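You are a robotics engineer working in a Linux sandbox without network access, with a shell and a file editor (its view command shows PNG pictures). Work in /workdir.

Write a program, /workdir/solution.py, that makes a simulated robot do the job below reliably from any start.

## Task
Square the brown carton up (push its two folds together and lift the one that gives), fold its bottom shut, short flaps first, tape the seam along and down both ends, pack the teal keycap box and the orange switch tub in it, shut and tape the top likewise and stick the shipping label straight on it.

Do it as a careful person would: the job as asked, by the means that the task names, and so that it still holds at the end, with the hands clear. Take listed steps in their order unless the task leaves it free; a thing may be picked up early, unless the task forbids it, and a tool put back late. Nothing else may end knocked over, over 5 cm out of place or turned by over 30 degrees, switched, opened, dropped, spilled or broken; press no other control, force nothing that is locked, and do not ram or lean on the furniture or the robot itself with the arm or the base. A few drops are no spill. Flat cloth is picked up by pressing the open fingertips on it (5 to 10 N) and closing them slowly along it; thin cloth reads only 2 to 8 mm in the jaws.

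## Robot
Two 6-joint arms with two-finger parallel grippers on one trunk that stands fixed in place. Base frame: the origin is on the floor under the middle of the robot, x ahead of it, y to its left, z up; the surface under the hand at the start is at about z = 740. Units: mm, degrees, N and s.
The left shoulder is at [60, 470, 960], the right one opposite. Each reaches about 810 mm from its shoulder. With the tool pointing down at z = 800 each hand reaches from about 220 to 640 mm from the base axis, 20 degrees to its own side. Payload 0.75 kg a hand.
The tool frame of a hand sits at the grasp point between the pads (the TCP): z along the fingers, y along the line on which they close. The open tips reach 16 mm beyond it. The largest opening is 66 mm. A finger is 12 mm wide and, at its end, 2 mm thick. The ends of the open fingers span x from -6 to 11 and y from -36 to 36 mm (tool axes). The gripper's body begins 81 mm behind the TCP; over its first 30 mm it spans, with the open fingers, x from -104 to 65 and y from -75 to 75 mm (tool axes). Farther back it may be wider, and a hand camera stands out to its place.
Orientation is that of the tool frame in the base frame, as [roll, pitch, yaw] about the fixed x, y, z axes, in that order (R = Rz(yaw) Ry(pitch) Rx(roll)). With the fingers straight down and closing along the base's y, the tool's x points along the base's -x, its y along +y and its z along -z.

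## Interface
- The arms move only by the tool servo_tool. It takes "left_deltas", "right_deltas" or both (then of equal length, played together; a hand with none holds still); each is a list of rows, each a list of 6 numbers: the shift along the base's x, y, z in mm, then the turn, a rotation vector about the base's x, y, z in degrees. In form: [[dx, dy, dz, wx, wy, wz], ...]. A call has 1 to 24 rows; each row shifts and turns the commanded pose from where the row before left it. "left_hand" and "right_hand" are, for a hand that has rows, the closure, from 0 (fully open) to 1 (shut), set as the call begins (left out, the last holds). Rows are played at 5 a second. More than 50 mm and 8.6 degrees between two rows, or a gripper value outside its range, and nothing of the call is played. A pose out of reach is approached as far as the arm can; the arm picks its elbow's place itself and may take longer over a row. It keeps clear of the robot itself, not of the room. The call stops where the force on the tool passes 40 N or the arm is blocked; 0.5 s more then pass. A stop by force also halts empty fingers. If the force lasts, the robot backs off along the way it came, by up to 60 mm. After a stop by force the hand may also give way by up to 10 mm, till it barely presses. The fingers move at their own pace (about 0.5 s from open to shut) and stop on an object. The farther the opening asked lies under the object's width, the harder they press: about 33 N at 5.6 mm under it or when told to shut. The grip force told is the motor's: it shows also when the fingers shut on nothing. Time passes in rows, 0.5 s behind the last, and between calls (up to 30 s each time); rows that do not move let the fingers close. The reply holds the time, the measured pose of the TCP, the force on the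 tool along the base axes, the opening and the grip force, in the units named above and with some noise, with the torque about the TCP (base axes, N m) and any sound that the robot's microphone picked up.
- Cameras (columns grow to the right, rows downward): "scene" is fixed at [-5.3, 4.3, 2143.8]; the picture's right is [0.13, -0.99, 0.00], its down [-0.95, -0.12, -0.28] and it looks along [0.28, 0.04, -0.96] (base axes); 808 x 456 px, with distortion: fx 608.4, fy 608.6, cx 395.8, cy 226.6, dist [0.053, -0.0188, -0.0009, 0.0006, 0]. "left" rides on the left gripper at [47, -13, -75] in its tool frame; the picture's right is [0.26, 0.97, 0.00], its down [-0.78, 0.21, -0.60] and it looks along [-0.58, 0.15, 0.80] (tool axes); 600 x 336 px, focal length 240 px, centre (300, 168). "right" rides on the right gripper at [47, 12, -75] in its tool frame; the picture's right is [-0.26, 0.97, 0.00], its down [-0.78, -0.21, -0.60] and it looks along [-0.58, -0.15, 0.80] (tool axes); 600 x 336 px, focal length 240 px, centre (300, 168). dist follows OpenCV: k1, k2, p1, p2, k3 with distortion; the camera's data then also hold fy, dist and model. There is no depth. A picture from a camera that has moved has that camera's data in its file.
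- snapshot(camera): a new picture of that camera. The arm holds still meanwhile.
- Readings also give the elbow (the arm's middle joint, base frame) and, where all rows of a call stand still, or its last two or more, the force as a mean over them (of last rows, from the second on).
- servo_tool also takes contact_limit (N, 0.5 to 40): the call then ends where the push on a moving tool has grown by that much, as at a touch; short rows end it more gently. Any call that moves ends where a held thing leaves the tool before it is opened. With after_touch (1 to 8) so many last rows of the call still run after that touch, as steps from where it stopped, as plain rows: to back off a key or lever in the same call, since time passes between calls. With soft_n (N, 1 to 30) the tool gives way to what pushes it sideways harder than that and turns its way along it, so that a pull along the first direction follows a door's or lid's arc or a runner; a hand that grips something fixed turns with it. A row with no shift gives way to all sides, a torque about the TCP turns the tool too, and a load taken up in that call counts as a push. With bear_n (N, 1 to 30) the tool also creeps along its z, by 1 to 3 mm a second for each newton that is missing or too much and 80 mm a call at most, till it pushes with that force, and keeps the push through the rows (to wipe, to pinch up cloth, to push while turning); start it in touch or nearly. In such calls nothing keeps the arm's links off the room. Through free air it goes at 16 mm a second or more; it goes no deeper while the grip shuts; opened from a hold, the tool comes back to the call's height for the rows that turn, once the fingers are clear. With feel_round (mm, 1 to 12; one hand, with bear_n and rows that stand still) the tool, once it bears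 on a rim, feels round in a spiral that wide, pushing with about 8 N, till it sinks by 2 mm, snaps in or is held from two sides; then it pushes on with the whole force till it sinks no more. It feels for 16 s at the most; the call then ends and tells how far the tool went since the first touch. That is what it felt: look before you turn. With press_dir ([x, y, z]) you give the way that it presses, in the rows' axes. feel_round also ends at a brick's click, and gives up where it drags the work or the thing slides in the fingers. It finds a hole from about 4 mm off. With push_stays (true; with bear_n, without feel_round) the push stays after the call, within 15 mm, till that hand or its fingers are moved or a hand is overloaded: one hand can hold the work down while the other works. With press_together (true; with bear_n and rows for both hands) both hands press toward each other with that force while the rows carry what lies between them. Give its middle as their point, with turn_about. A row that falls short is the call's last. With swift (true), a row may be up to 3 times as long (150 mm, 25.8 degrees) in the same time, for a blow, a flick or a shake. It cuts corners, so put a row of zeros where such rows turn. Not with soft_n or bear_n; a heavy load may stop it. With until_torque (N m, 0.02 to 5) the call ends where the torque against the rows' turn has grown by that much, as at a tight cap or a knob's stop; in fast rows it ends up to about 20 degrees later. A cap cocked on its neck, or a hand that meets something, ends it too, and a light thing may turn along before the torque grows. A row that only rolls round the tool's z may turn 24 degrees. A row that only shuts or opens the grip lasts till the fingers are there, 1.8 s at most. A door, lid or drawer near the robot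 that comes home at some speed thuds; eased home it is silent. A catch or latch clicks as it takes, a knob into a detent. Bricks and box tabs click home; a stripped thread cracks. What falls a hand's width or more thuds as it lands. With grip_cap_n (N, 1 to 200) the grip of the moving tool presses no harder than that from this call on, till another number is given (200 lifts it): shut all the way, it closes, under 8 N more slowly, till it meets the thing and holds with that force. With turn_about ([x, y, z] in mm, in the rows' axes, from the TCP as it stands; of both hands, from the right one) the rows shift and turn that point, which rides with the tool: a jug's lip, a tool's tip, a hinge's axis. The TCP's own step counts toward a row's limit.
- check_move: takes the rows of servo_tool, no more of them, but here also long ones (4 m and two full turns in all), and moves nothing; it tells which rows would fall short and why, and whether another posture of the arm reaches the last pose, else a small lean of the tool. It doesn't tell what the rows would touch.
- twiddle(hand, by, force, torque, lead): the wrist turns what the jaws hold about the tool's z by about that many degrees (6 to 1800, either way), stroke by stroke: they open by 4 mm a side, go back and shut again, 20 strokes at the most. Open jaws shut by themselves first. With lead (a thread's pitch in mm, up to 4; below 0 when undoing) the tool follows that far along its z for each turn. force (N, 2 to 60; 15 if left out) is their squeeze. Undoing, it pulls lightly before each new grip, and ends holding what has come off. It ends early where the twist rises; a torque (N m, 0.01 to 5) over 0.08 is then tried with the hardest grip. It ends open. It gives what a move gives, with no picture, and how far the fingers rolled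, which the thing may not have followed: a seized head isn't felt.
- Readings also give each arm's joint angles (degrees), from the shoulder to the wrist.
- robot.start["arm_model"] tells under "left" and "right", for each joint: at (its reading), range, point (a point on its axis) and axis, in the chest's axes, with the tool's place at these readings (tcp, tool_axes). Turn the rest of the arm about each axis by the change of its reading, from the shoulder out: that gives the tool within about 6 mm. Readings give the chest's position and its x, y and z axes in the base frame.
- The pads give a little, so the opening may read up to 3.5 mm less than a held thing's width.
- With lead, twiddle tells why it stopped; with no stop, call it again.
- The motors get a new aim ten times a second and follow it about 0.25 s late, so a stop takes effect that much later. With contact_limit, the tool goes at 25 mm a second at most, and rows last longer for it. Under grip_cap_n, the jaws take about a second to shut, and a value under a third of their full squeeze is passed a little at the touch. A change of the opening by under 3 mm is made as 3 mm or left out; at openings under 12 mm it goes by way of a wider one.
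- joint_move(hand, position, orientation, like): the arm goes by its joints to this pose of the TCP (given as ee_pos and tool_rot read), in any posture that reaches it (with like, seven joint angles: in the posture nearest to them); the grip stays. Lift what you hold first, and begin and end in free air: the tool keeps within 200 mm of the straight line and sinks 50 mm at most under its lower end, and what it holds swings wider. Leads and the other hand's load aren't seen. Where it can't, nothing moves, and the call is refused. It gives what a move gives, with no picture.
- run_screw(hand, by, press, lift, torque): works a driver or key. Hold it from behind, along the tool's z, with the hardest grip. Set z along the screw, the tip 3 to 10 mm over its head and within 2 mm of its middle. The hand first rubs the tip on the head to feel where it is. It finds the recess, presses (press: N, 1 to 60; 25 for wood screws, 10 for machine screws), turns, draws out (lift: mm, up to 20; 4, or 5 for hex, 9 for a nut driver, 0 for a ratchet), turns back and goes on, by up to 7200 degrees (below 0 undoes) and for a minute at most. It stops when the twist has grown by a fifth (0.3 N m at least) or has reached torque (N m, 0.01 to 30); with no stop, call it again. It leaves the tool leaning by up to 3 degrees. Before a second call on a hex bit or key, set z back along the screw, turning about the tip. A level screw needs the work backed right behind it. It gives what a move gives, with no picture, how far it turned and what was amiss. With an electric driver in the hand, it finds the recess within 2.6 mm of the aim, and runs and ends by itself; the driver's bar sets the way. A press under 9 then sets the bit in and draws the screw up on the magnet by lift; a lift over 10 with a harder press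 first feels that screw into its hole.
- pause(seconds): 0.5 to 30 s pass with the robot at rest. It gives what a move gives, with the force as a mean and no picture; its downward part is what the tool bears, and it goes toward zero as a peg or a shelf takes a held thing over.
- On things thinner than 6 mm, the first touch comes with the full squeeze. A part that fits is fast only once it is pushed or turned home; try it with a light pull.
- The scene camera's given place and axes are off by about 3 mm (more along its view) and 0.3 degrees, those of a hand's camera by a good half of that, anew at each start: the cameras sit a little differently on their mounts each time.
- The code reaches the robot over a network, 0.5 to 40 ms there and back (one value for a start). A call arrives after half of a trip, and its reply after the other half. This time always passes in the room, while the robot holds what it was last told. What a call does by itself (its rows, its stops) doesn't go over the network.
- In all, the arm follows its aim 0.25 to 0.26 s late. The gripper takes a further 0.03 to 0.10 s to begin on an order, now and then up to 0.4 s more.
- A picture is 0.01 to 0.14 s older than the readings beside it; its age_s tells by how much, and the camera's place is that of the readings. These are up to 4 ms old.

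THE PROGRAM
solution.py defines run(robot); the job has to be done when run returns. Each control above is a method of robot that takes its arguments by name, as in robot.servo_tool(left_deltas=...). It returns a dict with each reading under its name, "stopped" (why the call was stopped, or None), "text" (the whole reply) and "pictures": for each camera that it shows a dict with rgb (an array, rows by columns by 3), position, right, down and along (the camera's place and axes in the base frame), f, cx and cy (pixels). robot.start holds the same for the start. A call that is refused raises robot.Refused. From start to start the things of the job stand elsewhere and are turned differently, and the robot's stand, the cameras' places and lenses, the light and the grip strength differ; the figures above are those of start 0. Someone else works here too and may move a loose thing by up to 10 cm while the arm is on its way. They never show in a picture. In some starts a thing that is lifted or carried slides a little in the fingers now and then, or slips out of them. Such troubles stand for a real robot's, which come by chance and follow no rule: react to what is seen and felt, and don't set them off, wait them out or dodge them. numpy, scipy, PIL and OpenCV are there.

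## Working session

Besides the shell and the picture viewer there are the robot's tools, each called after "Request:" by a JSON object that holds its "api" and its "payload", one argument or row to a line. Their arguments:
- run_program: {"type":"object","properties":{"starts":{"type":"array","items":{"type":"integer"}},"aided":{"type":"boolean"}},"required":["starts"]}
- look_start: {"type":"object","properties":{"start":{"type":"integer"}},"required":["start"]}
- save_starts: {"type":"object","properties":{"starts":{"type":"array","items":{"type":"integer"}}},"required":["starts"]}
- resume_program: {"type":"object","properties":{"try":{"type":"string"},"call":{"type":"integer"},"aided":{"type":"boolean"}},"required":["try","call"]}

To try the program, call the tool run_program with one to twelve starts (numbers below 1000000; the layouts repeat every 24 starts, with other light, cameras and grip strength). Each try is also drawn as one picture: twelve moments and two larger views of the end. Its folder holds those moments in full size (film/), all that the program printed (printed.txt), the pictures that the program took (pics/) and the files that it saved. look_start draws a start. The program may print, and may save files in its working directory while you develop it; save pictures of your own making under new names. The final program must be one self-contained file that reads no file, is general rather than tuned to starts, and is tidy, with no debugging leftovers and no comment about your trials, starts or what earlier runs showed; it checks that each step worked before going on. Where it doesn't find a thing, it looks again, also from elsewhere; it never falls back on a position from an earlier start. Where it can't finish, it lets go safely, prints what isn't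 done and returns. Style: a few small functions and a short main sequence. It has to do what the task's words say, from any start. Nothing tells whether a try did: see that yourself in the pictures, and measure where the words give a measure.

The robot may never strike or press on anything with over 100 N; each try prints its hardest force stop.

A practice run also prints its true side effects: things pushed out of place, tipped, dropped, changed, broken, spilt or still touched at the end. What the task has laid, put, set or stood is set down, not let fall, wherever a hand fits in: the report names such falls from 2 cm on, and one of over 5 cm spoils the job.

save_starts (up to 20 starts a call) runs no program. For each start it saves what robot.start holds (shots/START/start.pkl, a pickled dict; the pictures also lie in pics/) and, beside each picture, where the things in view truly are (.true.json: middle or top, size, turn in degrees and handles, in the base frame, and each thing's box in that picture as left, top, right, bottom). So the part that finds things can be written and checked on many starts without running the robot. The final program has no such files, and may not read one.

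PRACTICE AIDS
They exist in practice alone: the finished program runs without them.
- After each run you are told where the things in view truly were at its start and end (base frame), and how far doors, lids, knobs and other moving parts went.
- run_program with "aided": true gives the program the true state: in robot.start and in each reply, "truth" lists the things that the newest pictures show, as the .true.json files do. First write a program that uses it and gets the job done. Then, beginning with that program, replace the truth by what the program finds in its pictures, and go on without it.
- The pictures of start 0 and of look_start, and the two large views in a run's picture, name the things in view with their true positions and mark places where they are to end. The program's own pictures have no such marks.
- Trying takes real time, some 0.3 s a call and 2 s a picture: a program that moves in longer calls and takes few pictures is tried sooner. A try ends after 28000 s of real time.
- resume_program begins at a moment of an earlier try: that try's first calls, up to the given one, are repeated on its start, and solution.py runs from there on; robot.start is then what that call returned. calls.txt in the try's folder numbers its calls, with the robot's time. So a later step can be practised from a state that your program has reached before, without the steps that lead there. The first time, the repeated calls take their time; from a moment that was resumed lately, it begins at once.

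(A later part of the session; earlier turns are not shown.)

```bash
cd /workdir; cat s2/c_plan.py s2/d_cam.py
```

```text
# ---------------------------------------------------------------- keeping clear

TIP = vec(2.5, 0, 16)


def block(T, low, high):
    """An obstacle: the box between two corners in the frame T."""
    return T @ pose(np.add(low, high) / 2), np.abs(np.subtract(high, low)) / 2


def bar(a, b, radius):
    return block(pose(a, aim(b - a, (0.1, 1, 0.2))), (-radius, -radius, -radius), (radius, radius, norm(b - a) + radius))


def hand_blocks(T, opening=0):
    wide = opening / 2 + 22
    return [block(T, (-20, -wide, -73), (20, wide, 0)), block(T, (-22, -77, -97), (22, 77, -71)),
            block(T, (0, -28, -97), (65, 28, -68)), block(T, (-124, -26, -145), (0, 26, -92)),
            block(T, (-42, -42, -230), (42, 42, -97))]


def arm_blocks(arm):
    elbow, wrist, T = chain(arm.side, arm.q + arm.offsets)
    held = [block(T, sphere[:3] - sphere[3], sphere[:3] + sphere[3]) for sphere in arm.held]
    return [bar(shoulder(arm.side), elbow, 50), bar(elbow, wrist, 40)] + hand_blocks(T, arm.opening) + held


def hand_spheres(arm, opening):
    """Spheres (x, y, z, radius) that cover the hand, but for its fingertips."""
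    finger = [(7, 4, -6, 6), (11, 9, -24, 10), (16, 13, -44, 13), (10, 13, -62, 14)]
    spheres = [(i * x, j * (y + opening / 2), z, r) for x, y, z, r in finger for i in (1, -1) for j in (1, -1)]
    spheres += [(x, y, -84, 15) for x in (-9, 9) for y in (-62, -31, 0, 31, 62)]
    spheres += [(30, -13 * arm.side, -85, 10), (51, -13 * arm.side, -82, 14), (-50, 0, -124, 14), (-80, 0, -122, 24),
                (-102, 0, -112, 24), (-12, 0, -120, 36), (0, 0, -160, 42), (0, 0, -200, 42)]
    return np.array(spheres, float)


def distances(points, blocks):
    """How far each point is from the nearest block."""
    least = np.full(points.shape[:-1], 999.0)
    for T, half in blocks:
        x, y, z = np.moveaxis(np.abs((points - origin(T)) @ T[:3, :3]) - half, -1, 0)
        outside = np.sqrt(np.maximum(x, 0) ** 2 + np.maximum(y, 0) ** 2 + np.maximum(z, 0) ** 2)
        least = np.minimum(least, outside + np.minimum(np.maximum(np.maximum(x, y), z), 0))
    return least


def gaps(arm, q, spheres, blocks, weights=1.0):
    """The least gap that postures leave between the blocks and the forearm or some spheres on the hand."""
    elbow, wrist, T = chain(arm.side, q)
    forearm = distances(np.linspace(wrist, elbow, 6), blocks).min(0) - 35
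    return np.minimum(forearm, ((distances(apply(T, spheres[:, :3]), blocks) - spheres[:, 3]) * weights).min(-1))


def surroundings(rig, but=()):
    """The furniture and the things on the table, without the carton."""
    things = [block(T, *box) for name, T in rig.places.items() if name not in but for box in THINGS[name].boxes]
    return rig.furniture + things


def margins(rig, arm, choices, obstacles=(), opening=0, but=(), flipped=False, held=()):
    """For lists of tool poses, how clear each keeps of the joints' ends and of the obstacles, less some for strain.

    obstacles holds a list of further blocks for each of the first poses of a list."""
    q, spheres = joints(arm.side, choices, flipped), np.r_[hand_spheres(arm, opening), np.reshape(held, (-1, 4))]
    weights = np.ones(len(spheres))
    weights[:16] = 90 / (16 - spheres[:16, 2])  # a small gap will do near the fingertips
    score = np.minimum(3 * room(q).min(-1) - 12, 20)
    reached = (room(q).min(-1) > 1.5) & (np.abs(np.diff(q, axis=-2)) < 120).all((-1, -2))
    for i, near in itertools.zip_longest(range(choices.shape[-3]), obstacles, fillvalue=[]):
        score[reached] = np.minimum(score[reached], gaps(arm, q[reached, i], spheres, surroundings(rig, but) + near, weights))
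    return np.where(reached, score - np.abs(np.abs(q[..., 3:]) - vec(0, 60, 0)).max(-2).sum(-1) / 60, -999)


def pick_best(arm, scores):
    plan_note(arm, scores)  # DEV
    if scores.max() < -40:
        raise Failed(f"the {arm.name} hand cannot get to where it is needed")
    return scores.argmax()


def best_of(rig, arm, choices, *details, cost=0.0):
    """The number of the list of tool poses with the best margin."""
    return pick_best(arm, margins(rig, arm, np.asarray(choices), *details) - cost)


def best_poses(rig, arm, choices, *details, **more):
    return choices[best_of(rig, arm, choices, *details, **more)]


def tip_at(point, axes, tip=TIP):
    return pose(point - axes @ tip, axes)


def leaning(*tilts):
    """Tool axes that lean every way and are rolled every way."""
    tilt, way, spin = combinations(tilts, range(0, 360, 15), range(0, 360, 30))
    return rot_z(way) @ rot_y(180 - tilt) @ rot_z(spin)


def best_axes(rig, arm, poses_for, obstacles, tilts):
    """The best way to lean the shut hand, for the list of poses that poses_for makes of tool axes."""
    axes = leaning(*tilts)
    return axes[best_of(rig, arm, np.stack(poses_for(axes), 1), obstacles)]


def route(rig, arm, goal, opening):
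    """Postures on a short and clear way to a posture, and the gap by which that way is worse than its ends."""
    blocks = surroundings(rig) + arm_blocks(rig.other(arm)) + (rig.carton.blocks() if rig.carton else [])
    spheres = np.r_[hand_spheres(arm, opening), arm.held, [(2, -opening / 2, 10, 7), (2, opening / 2, 10, 7)]]
    start, ends = arm.posture, forward(arm.side, np.array([arm.posture, goal]))
    wanted = min(20, gaps(arm, np.array([start, goal]), spheres, blocks).min() - 1)
    for count, lift, stray in ((1, 0, 0), (30, 120, 0), (60, 220, 12), (150, 280, 30)):
        chance = np.random.default_rng(count)
        lifted = arm.joints(shifted(ends, chance.uniform((-.3, -.3, 0), (.3, .3, 1), (count, 2, 3)) * lift))
        middle = lifted.mean(1) + chance.normal(0, stray, (count, 6)) * vec(1, 1, 1, .5, .5, .5)
        ways = np.stack(np.broadcast_arrays(start, lifted[:, 0], middle, lifted[:, 1], goal), 1)
        q = np.linspace(ways[:, :-1], ways[:, 1:], 9 if lift else 16)
        clear = gaps(arm, q, spheres, blocks)
        worst = np.where(room(q[..., 1:, :]).min((0, 2)) > 0, clear.min((0, 2)) - wanted, -99)
        cost = np.abs(np.diff(ways, axis=1))[..., :5].sum((1, 2)) / 20 + np.maximum(25 - clear, 0).mean((0, 2))
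        best = (cost - 20 * np.minimum(worst, 0)).argmin()
        if worst[best] >= 0:
            break
    return ways[best, 1:] if lift else [goal], min(worst[best], 0) + max(wanted - 4, 0)


def travel(rig, goals, opening=None):
    """Bring each arm in turn to its pose, round whatever is in the way, and set the fingers meanwhile."""
    waiting = list(goals)
    for _ in range(2 * len(goals)):
        arm = waiting.pop(0)
        width = opening[arm] if isinstance(opening, dict) else opening
        way, margin = route(rig, arm, arm.joints(goals[arm]), max(width or 0, arm.opening))
        route_note(arm, way, margin)  # DEV
        if margin < -6 or waiting and gaps(arm, way[-1], hand_spheres(arm, OPEN), arm_blocks(waiting[0])) < 10:
            waiting.append(arm)
            continue
        arm.trim = np.zeros(6)
        rig.follow({arm: list(forward(arm.side, np.array(way)))}, by_joints=True, step=40, turn=7.5,
                   grips=None if width is None else {arm: width})
        if arm.adrift:
            rig.jump(arm, arm.posture)
        if not waiting:
            return
    raise Failed(f"the {waiting[0].name} arm finds no clear way")


# ---------------------------------------------------------------- pictures

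class View:
    """A picture and the pose of the camera that took it."""

    def __init__(self, rig, arm=None):
        self.arm, self.name = arm, arm.name if arm else "scene"
        data = rig.robot.snapshot(camera=self.name)["pictures"][self.name]
        self.given, self.q = camera_pose(data), arm.q if arm else None
        self.rgb = np.ascontiguousarray(data["rgb"])
        self.focal, self.centre = vec(data["f"], data.get("fy", data["f"])), vec(data["cx"], data["cy"])
        self.dist = np.array(data.get("dist", np.zeros(5)), float)
        self.pose = self.place(arm.offsets, arm.mount) if arm else self.place(None, rig.scene_mount)
        self.free, self.cache = self.free_of_arms(rig), {}
        keep(rig, self)  # DEV

    def place(self, offsets, mount):
        """The camera's pose under a calibration of its arm (if it has one) and its mount."""
        if self.arm is None:
            return self.given @ mount
        on_tool = inverse(forward(self.arm.side, self.q)) @ self.given
        return forward(self.arm.side, self.q + offsets) @ on_tool @ mount

    def free_of_arms(self, rig):
        """A mask of the pixels that no arm hides."""
        corners, parts = vec(*combinations(*[(-1, 1)] * 3)), []
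        for arm in rig.arms:
            if arm is self.arm:
                section = [(-9, -2, 18), (13, -2, 18), (13, 6, 18), (-28, -2, -70), (20, -2, -60), (26, 30, -50), (0, 45, -70)]
                parts += [apply(arm.pose, (section + vec(0, arm.opening / 2, 0)) * (1, side, 1)) for side in (1, -1)]
            else:
                parts += [apply(T, corners * half) for T, half in arm_blocks(arm)[:7]]
        mask = np.ones(self.rgb.shape[:2], np.uint8)
        for points in parts:
            points = points[apply(inverse(self.pose), points)[:, 2] > 5]
            if len(points) > 2:
                cv2.fillConvexPoly(mask, cv2.convexHull(self.project(points).astype(np.int32)), 0)
        return mask

    def project(self, points):
        x, y, depth = np.moveaxis(apply(inverse(self.pose), points), -1, 0)
        x, y = x / np.maximum(depth, 1), y / np.maximum(depth, 1)
        if self.dist.any():
            (k1, k2, p1, p2, k3), r = self.dist, np.minimum(x * x + y * y, 2)
            gain = 1 + r * (k1 + r * (k2 + r * k3))
            x, y = x * gain + 2 * p1 * x * y + p2 * (r + 2 * x * x), y * gain + p1 * (r + 2 * y * y) + 2 * p2 * x * y
        return np.clip(np.stack([x, y], -1) * self.focal + self.centre, -2e4, 2e4)

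    def rays(self, pixels):
        """Unit rays through pixels, in the camera's axes."""
        flat = ((np.reshape(pixels, (-1, 2)) - self.centre) / self.focal).reshape(-1, 1, 2)
        flat = cv2.undistortPoints(flat, np.eye(3), self.dist).reshape(-1, 2)
        return unit(np.c_[flat, np.ones(len(flat))])

    def sample(self, image, points):
        """The image's values where a grid of points shows; zero outside the picture."""
        return cv2.remap(image, self.project(points).astype(np.float32), None, cv2.INTER_LINEAR)


def grid(low, high, height, cell):
    """Points of a level rectangle, x along the columns and y along the rows."""
    return vec(*np.meshgrid(np.arange(low[0], high[0], cell), np.arange(low[1], high[1], cell)), height)


# ---------------------------------------------------------------- calibration

PRINTED_LEVELS = TABLE + vec(32, 62, 75)  # the printed tops of the keycap box, the tub and the label
ARM_SPREAD = vec(1, .5, .7, 3, 2, 3, 1.3, 1.3, 1.0, .17, .17, .17)
SCENE_SPREAD = vec(2.5, 2.5, 4, .25, .25, .25)


def features(view):
    """Rays, rough places and descriptors of the marks that a view shows on the table."""
    low, height = vec(200, -450), TABLE + 40
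    points = grid(low, (850, 650), height, 1.0)
    gray = cv2.cvtColor(view.rgb, cv2.COLOR_RGB2GRAY)
    seen = cv2.erode(view.sample(np.ones_like(gray), points), np.ones((9, 9), np.uint8))
    sift = cv2.SIFT_create(contrastThreshold=0.015, enable_precise_upscale=True)
    top = view.sample(gray, points)
    marks = list({mark.pt: mark for mark in sift.detect(top, seen)}.values())
    for mark in marks:
        mark.angle = 0
    marks, descriptors = sift.compute(top, marks)
    if len(marks) < 2:
        return None
    places = np.c_[np.array([mark.pt for mark in marks]) + low, np.full(len(marks), height)]
    return view.rays(view.project(places)), places, descriptors


def matches(views):
    """For each mark that two views share: the views' numbers and their rays to it."""
    found, pairs = [features(view) for view in views], []
    for i, j in itertools.combinations(range(len(views)), 2):
        if found[i] is None or found[j] is None:
            continue
        (rays_i, at_i, text_i), (rays_j, at_j, text_j) = found[i], found[j]
        for best, second in cv2.BFMatcher().knnMatch(text_i, text_j, k=2):
            a, b = best.queryIdx, best.trainIdx
            if best.distance < min(0.7 * second.distance, 220) and norm(at_i[a] - at_j[b]) < 120:
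                pairs.append((i, j, rays_i[a], rays_j[b]))
    if len(pairs) < 150:
        raise Failed("the cameras show too little to calibrate the arms")
    return [np.array(column) for column in zip(*pairs)]


def meeting(poses, i, j, rays_i, rays_j):
    """How far pairs of rays miss (pixels), at what height they meet, and pixels per mm of that height."""
    a = np.einsum("nij,nj->ni", poses[i, :3, :3], rays_i)
    b = np.einsum("nij,nj->ni", poses[j, :3, :3], rays_j)
    base = poses[j, :3, 3] - poses[i, :3, 3]
    across_a, across_b = np.cross(base, a), np.cross(base, b)
    miss = 240 * (across_a * b).sum(1) / np.sqrt((across_a ** 2 + across_b ** 2).sum(1) + 1e-9)
    c = (a * b).sum(1)
    far = ((base * a).sum(1) - c * (base * b).sum(1)) / (1 - c * c + 1e-6)
    return miss, poses[i, 2, 3] + far * a[:, 2], 120 * np.sqrt(np.maximum(1 - c * c, 0)) / np.maximum(far, 100)


def soft(errors, scale):
    """Residuals that count outliers little."""
    return np.sign(errors) * np.sqrt(np.log1p((errors / scale) ** 2))


def adjust(views):
    """Joint offsets and camera mounts under which the views agree; also the share of marks that do."""
    pairs = matches(views)
    spread = np.r_[ARM_SPREAD, ARM_SPREAD, SCENE_SPREAD]

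    def split(x):
        parts = {"left": x[:12], "right": x[12:24], "scene": np.r_[np.zeros(6), x[24:]]}
        return {name: (part[:6], pose(part[6:9], rot(part[9:]))) for name, part in parts.items()}

    def meet(x):
        found = split(x)
        return meeting(np.array([view.place(*found[view.name]) for view in views]), *pairs)

    def errors(x, scale, levels, printed):
        miss, height, gain = meet(x)
        return np.r_[soft(miss, scale), soft(((height - levels) * gain)[printed], scale), x / spread * 3]

    x = np.zeros(len(spread))
    for scale, band in ((20, 0), (5, 0), (1.5, 0), (1, 6), (0.5, 3)):
        miss, height, _ = meet(x)
        levels = PRINTED_LEVELS[np.abs(height[:, None] - PRINTED_LEVELS).argmin(1)]
        printed = (np.abs(height - levels) < band) & (np.abs(miss) < 1.5)
        x = least_squares(errors, x, args=(scale, levels, printed), x_scale=spread, max_nfev=15).x
    return split(x), np.mean(np.abs(meet(x)[0]) < 1.5)


CALIBRATION_POSTURES = {
    "left": [(13, -18, 130, 55, 62, -121), (-3, 10, 121, 64, 57, -99), (33, 46, 42, 0, 106, -60),
             (50, 45, 50, 6, 57, -43), (36, 6, 121, 54, 29, -42), (10, 11, 100, 48, 77, -34),
             (70, 13, 91, -29, 58, 25), (65, 46, 42, -10, 84, 46), (44, 50, 45, 44, 69, 69)],
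    "right": [(7, -22, 146, 60, 45, -129), (20, 38, 68, 36, 87, -111), (66, 5, 97, -23, 67, -53),
              (41, 37, 58, -11, 86, -52), (6, 1, 116, 43, 70, -16), (59, 10, 109, -22, 31, 52),
              (40, 36, 47, 23, 92, 36), (10, 8, 99, 53, 66, 37), (39, 17, 106, 69, 28, 54)]}
PARKED = {"left": vec(5, -25, 118, 0, 80, 0), "right": vec(-25, -25, 125, 0, 75, 0)}


def park(rig, *arms):
    travel(rig, {arm: forward(arm.side, PARKED[arm.name]) for arm in arms or rig.arms}, OPEN)


def calibrate(rig):
    """Find out how far the joints read wrong, from pictures of the table. Returns the pictures."""
    park(rig)
    views = [View(rig)]
    for arm in rig.arms:
        for q in CALIBRATION_POSTURES[arm.name]:
            rig.move({arm: forward(arm.side, vec(*q))}, by_joints=True, step=40, turn=7)
            rig.wait()
            views.append(View(rig, arm))
        park(rig, arm)
    found, agreeing = adjust(views)
    if agreeing < 0.4:
        raise Failed("the arms could not be calibrated")
    rig.scene_mount = found["scene"][1]
    for arm in rig.arms:
        arm.offsets, arm.mount = found[arm.name]
    for view in views:
        view.pose = view.place(*found[view.name])
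    return views
```

```bash
cd /workdir; cat s2/e_see.py
```

```text
# ---------------------------------------------------------------- fitting shapes to the edges in pictures

DIRECTIONS = 12


def edges(view):
    """For each direction in the picture, how clearly an edge runs that way at each pixel (0 to 1)."""
    lab = cv2.cvtColor(cv2.GaussianBlur(view.rgb.astype(np.float32) / 255, (0, 0), 0.8), cv2.COLOR_RGB2Lab)
    dx, dy = cv2.Sobel(lab, -1, 1, 0), cv2.Sobel(lab, -1, 0, 1)
    found = []
    for angle in np.arange(DIRECTIONS) * 180 / DIRECTIONS:
        line = np.zeros((9, 9), np.float32)
        for along in np.arange(-4, 4.1, 0.5):
            line[round(4 + along * sin(angle)), round(4 + along * cos(angle))] += 1 / 17
        across = cv2.filter2D(cv2.addWeighted(dy, cos(angle), dx, -sin(angle), 0), -1, line)
        found.append(np.sqrt(cv2.transform(across * across, np.ones((1, 3)))))
    found = np.array(found)
    grain = np.median(found)
    found = np.maximum(found - np.roll(found, DIRECTIONS // 2, 0), 0)
    return found / (found + 2 * grain + 3) * cv2.erode(view.free, np.ones((3, 3), np.uint8))


def widened(view, pixels):
    """The view's edges, spread over some pixels, less what is usual in their neighbourhood."""
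    if 0 not in view.cache:
        view.cache[0] = edges(view)
    if pixels not in view.cache:
        disc = cv2.getStructuringElement(cv2.MORPH_ELLIPSE, (pixels // 2 * 2 + 1,) * 2)
        wide = [cv2.GaussianBlur(cv2.dilate(layer, disc), (0, 0), pixels / 2) for layer in view.cache[0]]
        view.cache[pixels] = np.array([(layer - cv2.blur(layer, (20 + 4 * pixels,) * 2)) * view.free for layer in wide], np.float16)
    return view.cache[pixels]


def behind(points, eye, panels, sizes):
    """Which points the panels hide from an eye; a panel spans y and z of its frame."""
    hidden = np.zeros(points.shape[:-1], bool)
    for frames, (width, height) in zip(inverse(panels).swapaxes(0, 1), sizes):
        p, e = apply(frames, points), apply(frames, eye)[:, None]
        met = p + (e - p) * (p[..., :1] / (p[..., :1] - e[..., :1] + 1e-9))
        hidden |= ((p[..., 0] * e[..., 0] < 0) & (np.abs(p[..., 0]) > 2) & (np.abs(met[..., 1]) < width / 2)
                   & (np.abs(met[..., 2] - height / 2) < abs(height) / 2))
    return hidden


def support(views, dashes, panels, sizes, slack):
    """For each of several sets of dashes: how much edge lies under them, and how many of them are in sight."""
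    total, seen, middles = np.zeros(len(dashes)), np.zeros(len(dashes)), dashes.mean(2)
    for view in views:
        reach = norm(middles[0].mean(0) - origin(view.pose))
        maps = widened(view, max(1, round(slack * view.focal[0] / reach)))
        a, b = np.moveaxis(view.project(dashes), 2, 0)
        x, y = np.moveaxis(np.rint((a + b) / 2).astype(int), -1, 0)
        weight = np.minimum(norm(b - a) / 8, 1) * (x >= 0) * (y >= 0) * (x < maps.shape[2]) * (y < maps.shape[1])
        if len(sizes):
            few = slice(None if len(dashes) < 100 else 1)
            weight = weight * ~behind(middles[few], origin(view.pose), panels[few], sizes)
        x, y = x.clip(0, maps.shape[2] - 1), y.clip(0, maps.shape[1] - 1)
        way = np.rint(bearing(*np.moveaxis(b - a, -1, 0)) * DIRECTIONS / 180).astype(int) % DIRECTIONS
        total += (maps[way, y, x] * weight).sum(1)
        seen += (view.free[y, x] * weight).sum(1)
    return total, seen


def fit(views, model, guess, spans, groups=((0, 1, 2),), sizes=()):
    """The parameters near a guess under which a model's dashes lie on edges, and how well they then do (0 to 1)."""
    best, chance = np.array(guess, float), np.random.default_rng(0)
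    for share, slack in ((1, 6), (.4, 4), (.2, 2), (.08, 1), (.04, 1)):
        for group in map(list, groups):
            tries = np.tile(best, (60 if len(group) == 1 else 1200 if share == 1 else 300, 1))
            tries[1:, group] += np.take(spans, group) * share * chance.uniform(-1, 1, (len(tries) - 1, len(group)))
            total, seen = support(views, *model(tries), sizes, slack)
            best = tries[total.argmax()]
    return best, total.max() / (seen[total.argmax()] + 10)


def dashed(*lines):
    """Lines through corners, cut into dashes of about 12 mm."""
    runs = [np.linspace(a, b, max(2, round(norm(np.subtract(b, a)) / 12) + 1)) for line in lines for a, b in zip(line, line[1:])]
    return np.concatenate([np.stack([run[:-1], run[1:]], 1) for run in runs])


def placed(frames, dashes):
    return apply(frames, dashes.reshape(-1, 3)).reshape(len(frames), -1, 2, 3)


def rectangle(x0, x1, y0, y1, z):
    return vec((x0, x1, x1, x0, x0), (y0, y0, y1, y1, y0), z)


def circle(x, y, z, radius):
    angles = np.linspace(0, 360, max(13, radius // 2))
    return vec(x + radius * cos(angles), y + radius * sin(angles), z)


# ---------------------------------------------------------------- finding the things on the table

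WOOD = vec(.70, .61, .47)
COLOURS = {"wood": ((33, .25, .5), (43, .38, .9)), "brown": ((27, .38, .4), (37, .52, .69)),
           "orange": ((17, .58, .5), (29.5, 1, 2)), "teal": ((150, .18, .2), (197, 1, 2)),
           "blue": ((198, .25, .2), (240, 1, 2)), "white": ((0, 0, .62), (360, .19, 2))}

# A thing has coloured patches, further edges, marks that tell its two ends apart, and boxes that enclose it.
Thing = collections.namedtuple("Thing", "colours patches lines marks boxes")
FLAT, KEYCAPS, TUB, GUN, LABEL = "flat carton", "keycap box", "switch tub", "tape gun", "label"
THINGS = {
    FLAT: Thing(["brown"], [rectangle(-181, 181, -120, 120, 9)], [[(-181, y, 9), (181, y, 9)] for y in (-46, 46)],
                [[(x, y, 9), (x, 2.6 * y, 9)] for x in (-32, -28) for y in (-46, 46)], [((-181, -120, 0), (181, 120, 10))]),
    KEYCAPS: Thing(["teal", "white"], [rectangle(-65, 65, -25, 25, 32)], [rectangle(-65, 65, -25, 25, 0)], [],
                   [((-65, -25, 0), (65, 25, 32))]),
    TUB: Thing(["orange"], [circle(0, 0, 62, 27)], [], [], [((-25, -25, 0), (25, 25, 62))]),
    GUN: Thing(["blue"], [circle(35, 8, 55, 37), rectangle(-153, -22, -29, -8, 46)],
               [circle(35, 8, 55, 54), circle(142, -51, 55, 12)], [],
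               [((-153, -32, 0), (0, -5, 46)), ((-20, -46, 0), (90, 63, 58)), ((90, -63, 0), (154, 20, 58))]),
    LABEL: Thing(["white"], [rectangle(-50, 50, -38, 38, 75)], [], [rectangle(-26, 92, -60, 60, 75)],
                 [((-26, -60, 0), (92, 60, 75))])}


def balance(rig, views):
    """Set each camera's gains so that the table shows in its known colour."""
    for name in {view.name for view in views}:
        table = grid((310, -400), (600, 450), TABLE, 8)
        seen = np.concatenate([view.sample(view.rgb, table).reshape(-1, 3) for view in views if view.name == name]).astype(float)
        seen = seen[seen[:, 0] > 1.08 * seen[:, 2]]
        if len(seen) > 200:
            rig.gains[name] = WOOD / np.median(seen[seen.sum(1) >= np.median(seen.sum(1))], 0)


def merit(view, points):
    """How steeply and closely a view shows each of a grid of points, if at all."""
    rays = origin(view.pose) - points
    return view.sample(view.free, points) * view.focal[0] * unit(rays)[..., 2] ** 2 / norm(rays)


def votes(rig, views, colours, points):
    """For a grid of points, the share of the views in which they have one of some colours."""
    coloured, seen = 0, 1e-3
    for view in views:
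        if view.name in rig.gains:
            hsv = cv2.cvtColor(np.float32(cv2.blur(view.rgb, (3, 3)) * rig.gains[view.name]), cv2.COLOR_RGB2HSV)
            mask, weight = np.any([cv2.inRange(hsv, *COLOURS[colour]) for colour in colours], 0), merit(view, points) ** 2
            coloured, seen = coloured + weight * view.sample(np.float32(mask), points), seen + weight
    return np.float32(coloured / seen)


def blob(rig, views, thing, low, high, base, cell=4):
    """How well the colours of a thing match between two corners, and at what place and turn they match best."""
    size = int(max(norm(patch[:, :2]).max() for patch in thing.patches) / cell) + 5
    points = grid(np.subtract(low, size * cell), np.add(high, size * cell), base + thing.patches[0][0, 2], cell)
    own, all_of_them = (votes(rig, views, colours, points) for colours in (thing.colours[:1], thing.colours))
    found = []
    for yaw in range(0, 360, 6):
        inside = np.zeros((2 * size + 1,) * 2, np.float32)
        cv2.fillPoly(inside, [np.int32(8 * (patch @ rot_z(-yaw)[:, :2] / cell + size)) for patch in thing.patches], 1, shift=3)
        around = cv2.dilate(inside, np.ones((9, 9))) - cv2.dilate(inside, np.ones((3, 3)))
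        match = (cv2.filter2D(own + all_of_them, -1, inside / inside.sum() / 2)
                 - cv2.filter2D(all_of_them, -1, around / around.sum()))[size:-size, size:-size]
        found.append((match.max(), *points[size:-size, size:-size].reshape(-1, 3)[match.argmax(), :2], yaw))
    return max(found)


def find(rig, views, name, low=(230, -450), high=(720, 720), base=TABLE):
    """Where a thing lies between two corners, on the table or at another height; None if it does not show."""
    thing = THINGS[name]
    match, *guess = blob(rig, views, thing, low, high, base)
    dashes = dashed(*thing.patches, *thing.lines)
    views = sorted(views, key=lambda view: merit(view, apply(level(*guess, base), dashes)).mean())[-4:]
    best, quality = fit(views, lambda p: (placed(level(*p.T, base), dashes), None), guess, (14, 14, 8))
    ends = level(*best[:2], best[2] + vec(0, 180), base)
    found = ends[support(views, placed(ends, dashed(*thing.marks)), None, (), 3)[0].argmax() if thing.marks else 0]
    find_note(rig, name, match, guess, found, quality)  # DEV
    return found if match > 0.3 and quality > 0.14 else None


def find_furniture(rig, views):
    """The table, the robot's platform, the wall at the left and the leaflet that leans at the back."""
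    points = grid((150, -500), (800, 900), TABLE, 4)
    bare, xs, ys = votes(rig, views, ["wood", "brown"], points), points[0, :, 0], points[:, 0, 1]
    rig.edge = xs[(np.percentile(bare[ys < 400], 70, axis=0) > 0.4).argmax()]
    wall = ys[np.flatnonzero(np.percentile(bare[:, xs > rig.edge], 90, axis=1) > 0.25)[-1]]
    covered = np.percentile(bare[(ys > wall - 500) & (ys < wall - 300)], 70, axis=0) < 0.3
    back = xs[np.r_[np.flatnonzero(covered & (xs > rig.edge + 350)), -1][0]]
    log('furniture', rig.edge, wall, back)  # DEV
    rig.clutter = points[::2, ::2][cv2.blur(bare, (3, 3))[::2, ::2] < 0.35]
    rig.furniture = [block(np.eye(4), (rig.edge - 5, -900, 0), (1200, 900, TABLE)),
                     block(np.eye(4), (-300, -900, 0), (175, 900, 835)),
                     block(np.eye(4), (-300, wall + 10, 0), (1200, 1200, 2000)),
                     block(pose((back - 5, 0, TABLE), rot_y(15)), (0, wall - 700, 0), (200, wall, 290))]
    rig.furniture += [block(pose(shoulder(arm.side)), (-55, -55, -130), (55, 55, 45)) for arm in rig.arms]


def vantage(rig, arm, at, distance, tilts, ways=range(0, 360, 30), rolls=range(0, 360, 30)):
    """A pose from which an arm's camera shows a point above its fingers; a way is a bearing along which it looks."""
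    tilt, way, roll = combinations(tilts, ways, rolls)
    axes = rot_z(way) @ rot_y(180 - tilt) @ rot_z(roll)
    choices = pose(at - distance * axes[..., 2], axes @ rot_x(-17)) @ inverse(arm.eye)
    return best_poses(rig, arm, choices[:, None], [rig.carton.blocks() if rig.carton else []], OPEN)[0]


def views_from(rig, poses):
    """Pictures from the scene camera and from some hands at these poses."""
    travel(rig, poses, OPEN)
    rig.wait()
    return [View(rig)] + [View(rig, arm) for arm in poses]


def overviews(rig):
    """Pictures of all of the table that the arms reach, one after another."""
    for arm, x, y in ((rig.left, 470, 520), (rig.right, 430, -290), (rig.left, 470, 230), (rig.right, 450, -50)):
        yield views_from(rig, {arm: vantage(rig, arm, vec(x, y, TABLE), 390, (0, 15, 30))})
        park(rig, arm)


def locate(rig, name, views):
    """Find a thing again near its last place; failing that, look all over the table."""
    near, stray = origin(rig.places.get(name, np.eye(4))), 300 if name == FLAT else 140
    found = find(rig, views, name, near[:2] - stray, near[:2] + stray, near[2]) if name in rig.places else None
    if found is None:
        park(rig)
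        found = find(rig, sum(overviews(rig), []), name)
    if found is None:
        raise Failed(f"the {name} is not to be seen")
    rig.places[name] = found
    return found


def survey(rig):
    views = calibrate(rig)
    for more in itertools.islice(overviews(rig), 2):
        views += more[1:]
    balance(rig, views)
    find_furniture(rig, views)
    for name in THINGS:
        found = find(rig, views, name)
        rig.places[name] = locate(rig, name, views) if found is None else found


# ---------------------------------------------------------------- the standing carton

FAR, LEFT, NEAR, RIGHT = range(4)
UPRIGHT, UPSIDE_DOWN = 98, 170  # the height of the upper flaps when shut; upside down it stands on open flaps
FLAP = 74


class Carton:
    """The standing carton: its place, its height, how far it is out of square and the angles of its upper flaps."""

    def __init__(self, place, top, skew=0, flaps=(0, 0, 0, 0)):
        self.top, self.skew, self.flaps = top, skew, np.array(flaps, float)
        self.frame = level(*origin(place)[:2], yaw_of(place), TABLE + top)
        self.sizes = [(157, 6 - top), (218, 3 - top)] * 2 + [(146, FLAP), (214, FLAP)] * 2

    def panels(self, x, y, yaw, skew, *flaps):
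        """Frames of the walls and of the flaps, with x outward and y along the hinge."""
        across = 77 * vec(sin(skew), cos(skew), 0)
        hinges = [pose((107, 0, -6), rot_z(-skew)), pose(across - 3 * UP, rot_z(90)),
                  pose((-107, 0, -6), rot_z(180 - skew)), pose(-across - 3 * UP, rot_z(270))]
        hinges = [level(x, y, yaw, TABLE + self.top) @ hinge for hinge in hinges]
        return np.stack(hinges + [hinge @ pose(axes=rot_y(-angle)) for hinge, angle in zip(hinges, flaps)], -3)

    def state(self):
        return np.r_[origin(self.frame)[:2], yaw_of(self.frame), self.skew, self.flaps]

    def flap(self, which, angle):
        return self.panels(*self.state())[which] @ pose(axes=rot_y(-angle))

    def blocks(self, which=range(8)):
        frames = self.panels(*self.state())
        return [block(frames[i], (-2, -self.sizes[i][0] / 2, 0), (2, self.sizes[i][0] / 2, self.sizes[i][1])) for i in which]

    def model(self, states):
        frames, dashes = self.panels(*states.T), []
        for i, (width, height) in enumerate(self.sizes):
            outline = rectangle(0, height, -width / 2, width / 2, 2 * (i < 4))[:, ::-1]
            dashes.append(placed(frames[:, i], dashed(outline[:4] if i > 3 else np.roll(outline[:4], 1, 0))))
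        return np.concatenate(dashes, 1), frames

    def fitted(self, views, shift, turn, skew, flaps):
        groups = [(0, 1, 2)] + [(3,)] * bool(skew) + [(4,), (5,), (6,), (7,)] * bool(flaps)
        state, quality = fit(views, self.model, self.state(), (shift, shift, turn, skew, *[flaps] * 4), groups, self.sizes)
        return Carton(level(*state[:3]), self.top, state[3], state[4:]), quality


def observe(rig, skew=5):
    """Look at the carton from both sides and bring what is known of it up to date."""
    for distance, ways in ((400, (75, 90, 105)), (440, (45, 60))):
        at = origin(rig.carton.frame) - 15 * UP
        views = views_from(rig, {arm: vantage(rig, arm, at, distance, (35, 45), np.multiply(ways, -arm.side)) for arm in rig.arms})
        carton, quality = rig.carton.fitted(views, 25, 10, skew, 90)
        for x, y in ((0, 0), *itertools.product((-70, 0, 70), repeat=2)) if quality < 0.2 else ():
            guess = Carton(shifted(carton.frame, (x, y, 0)), carton.top, rig.carton.skew, rig.carton.flaps)
            carton, quality = max((carton, quality), guess.fitted(views, 40, 25, skew, 90), key=lambda found: found[1])
        carton, quality = carton_note(rig, carton, quality)  # DEV
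        if quality > 0.15:
            rig.carton = carton
            return carton
    raise Failed("the carton is not to be seen standing")
```

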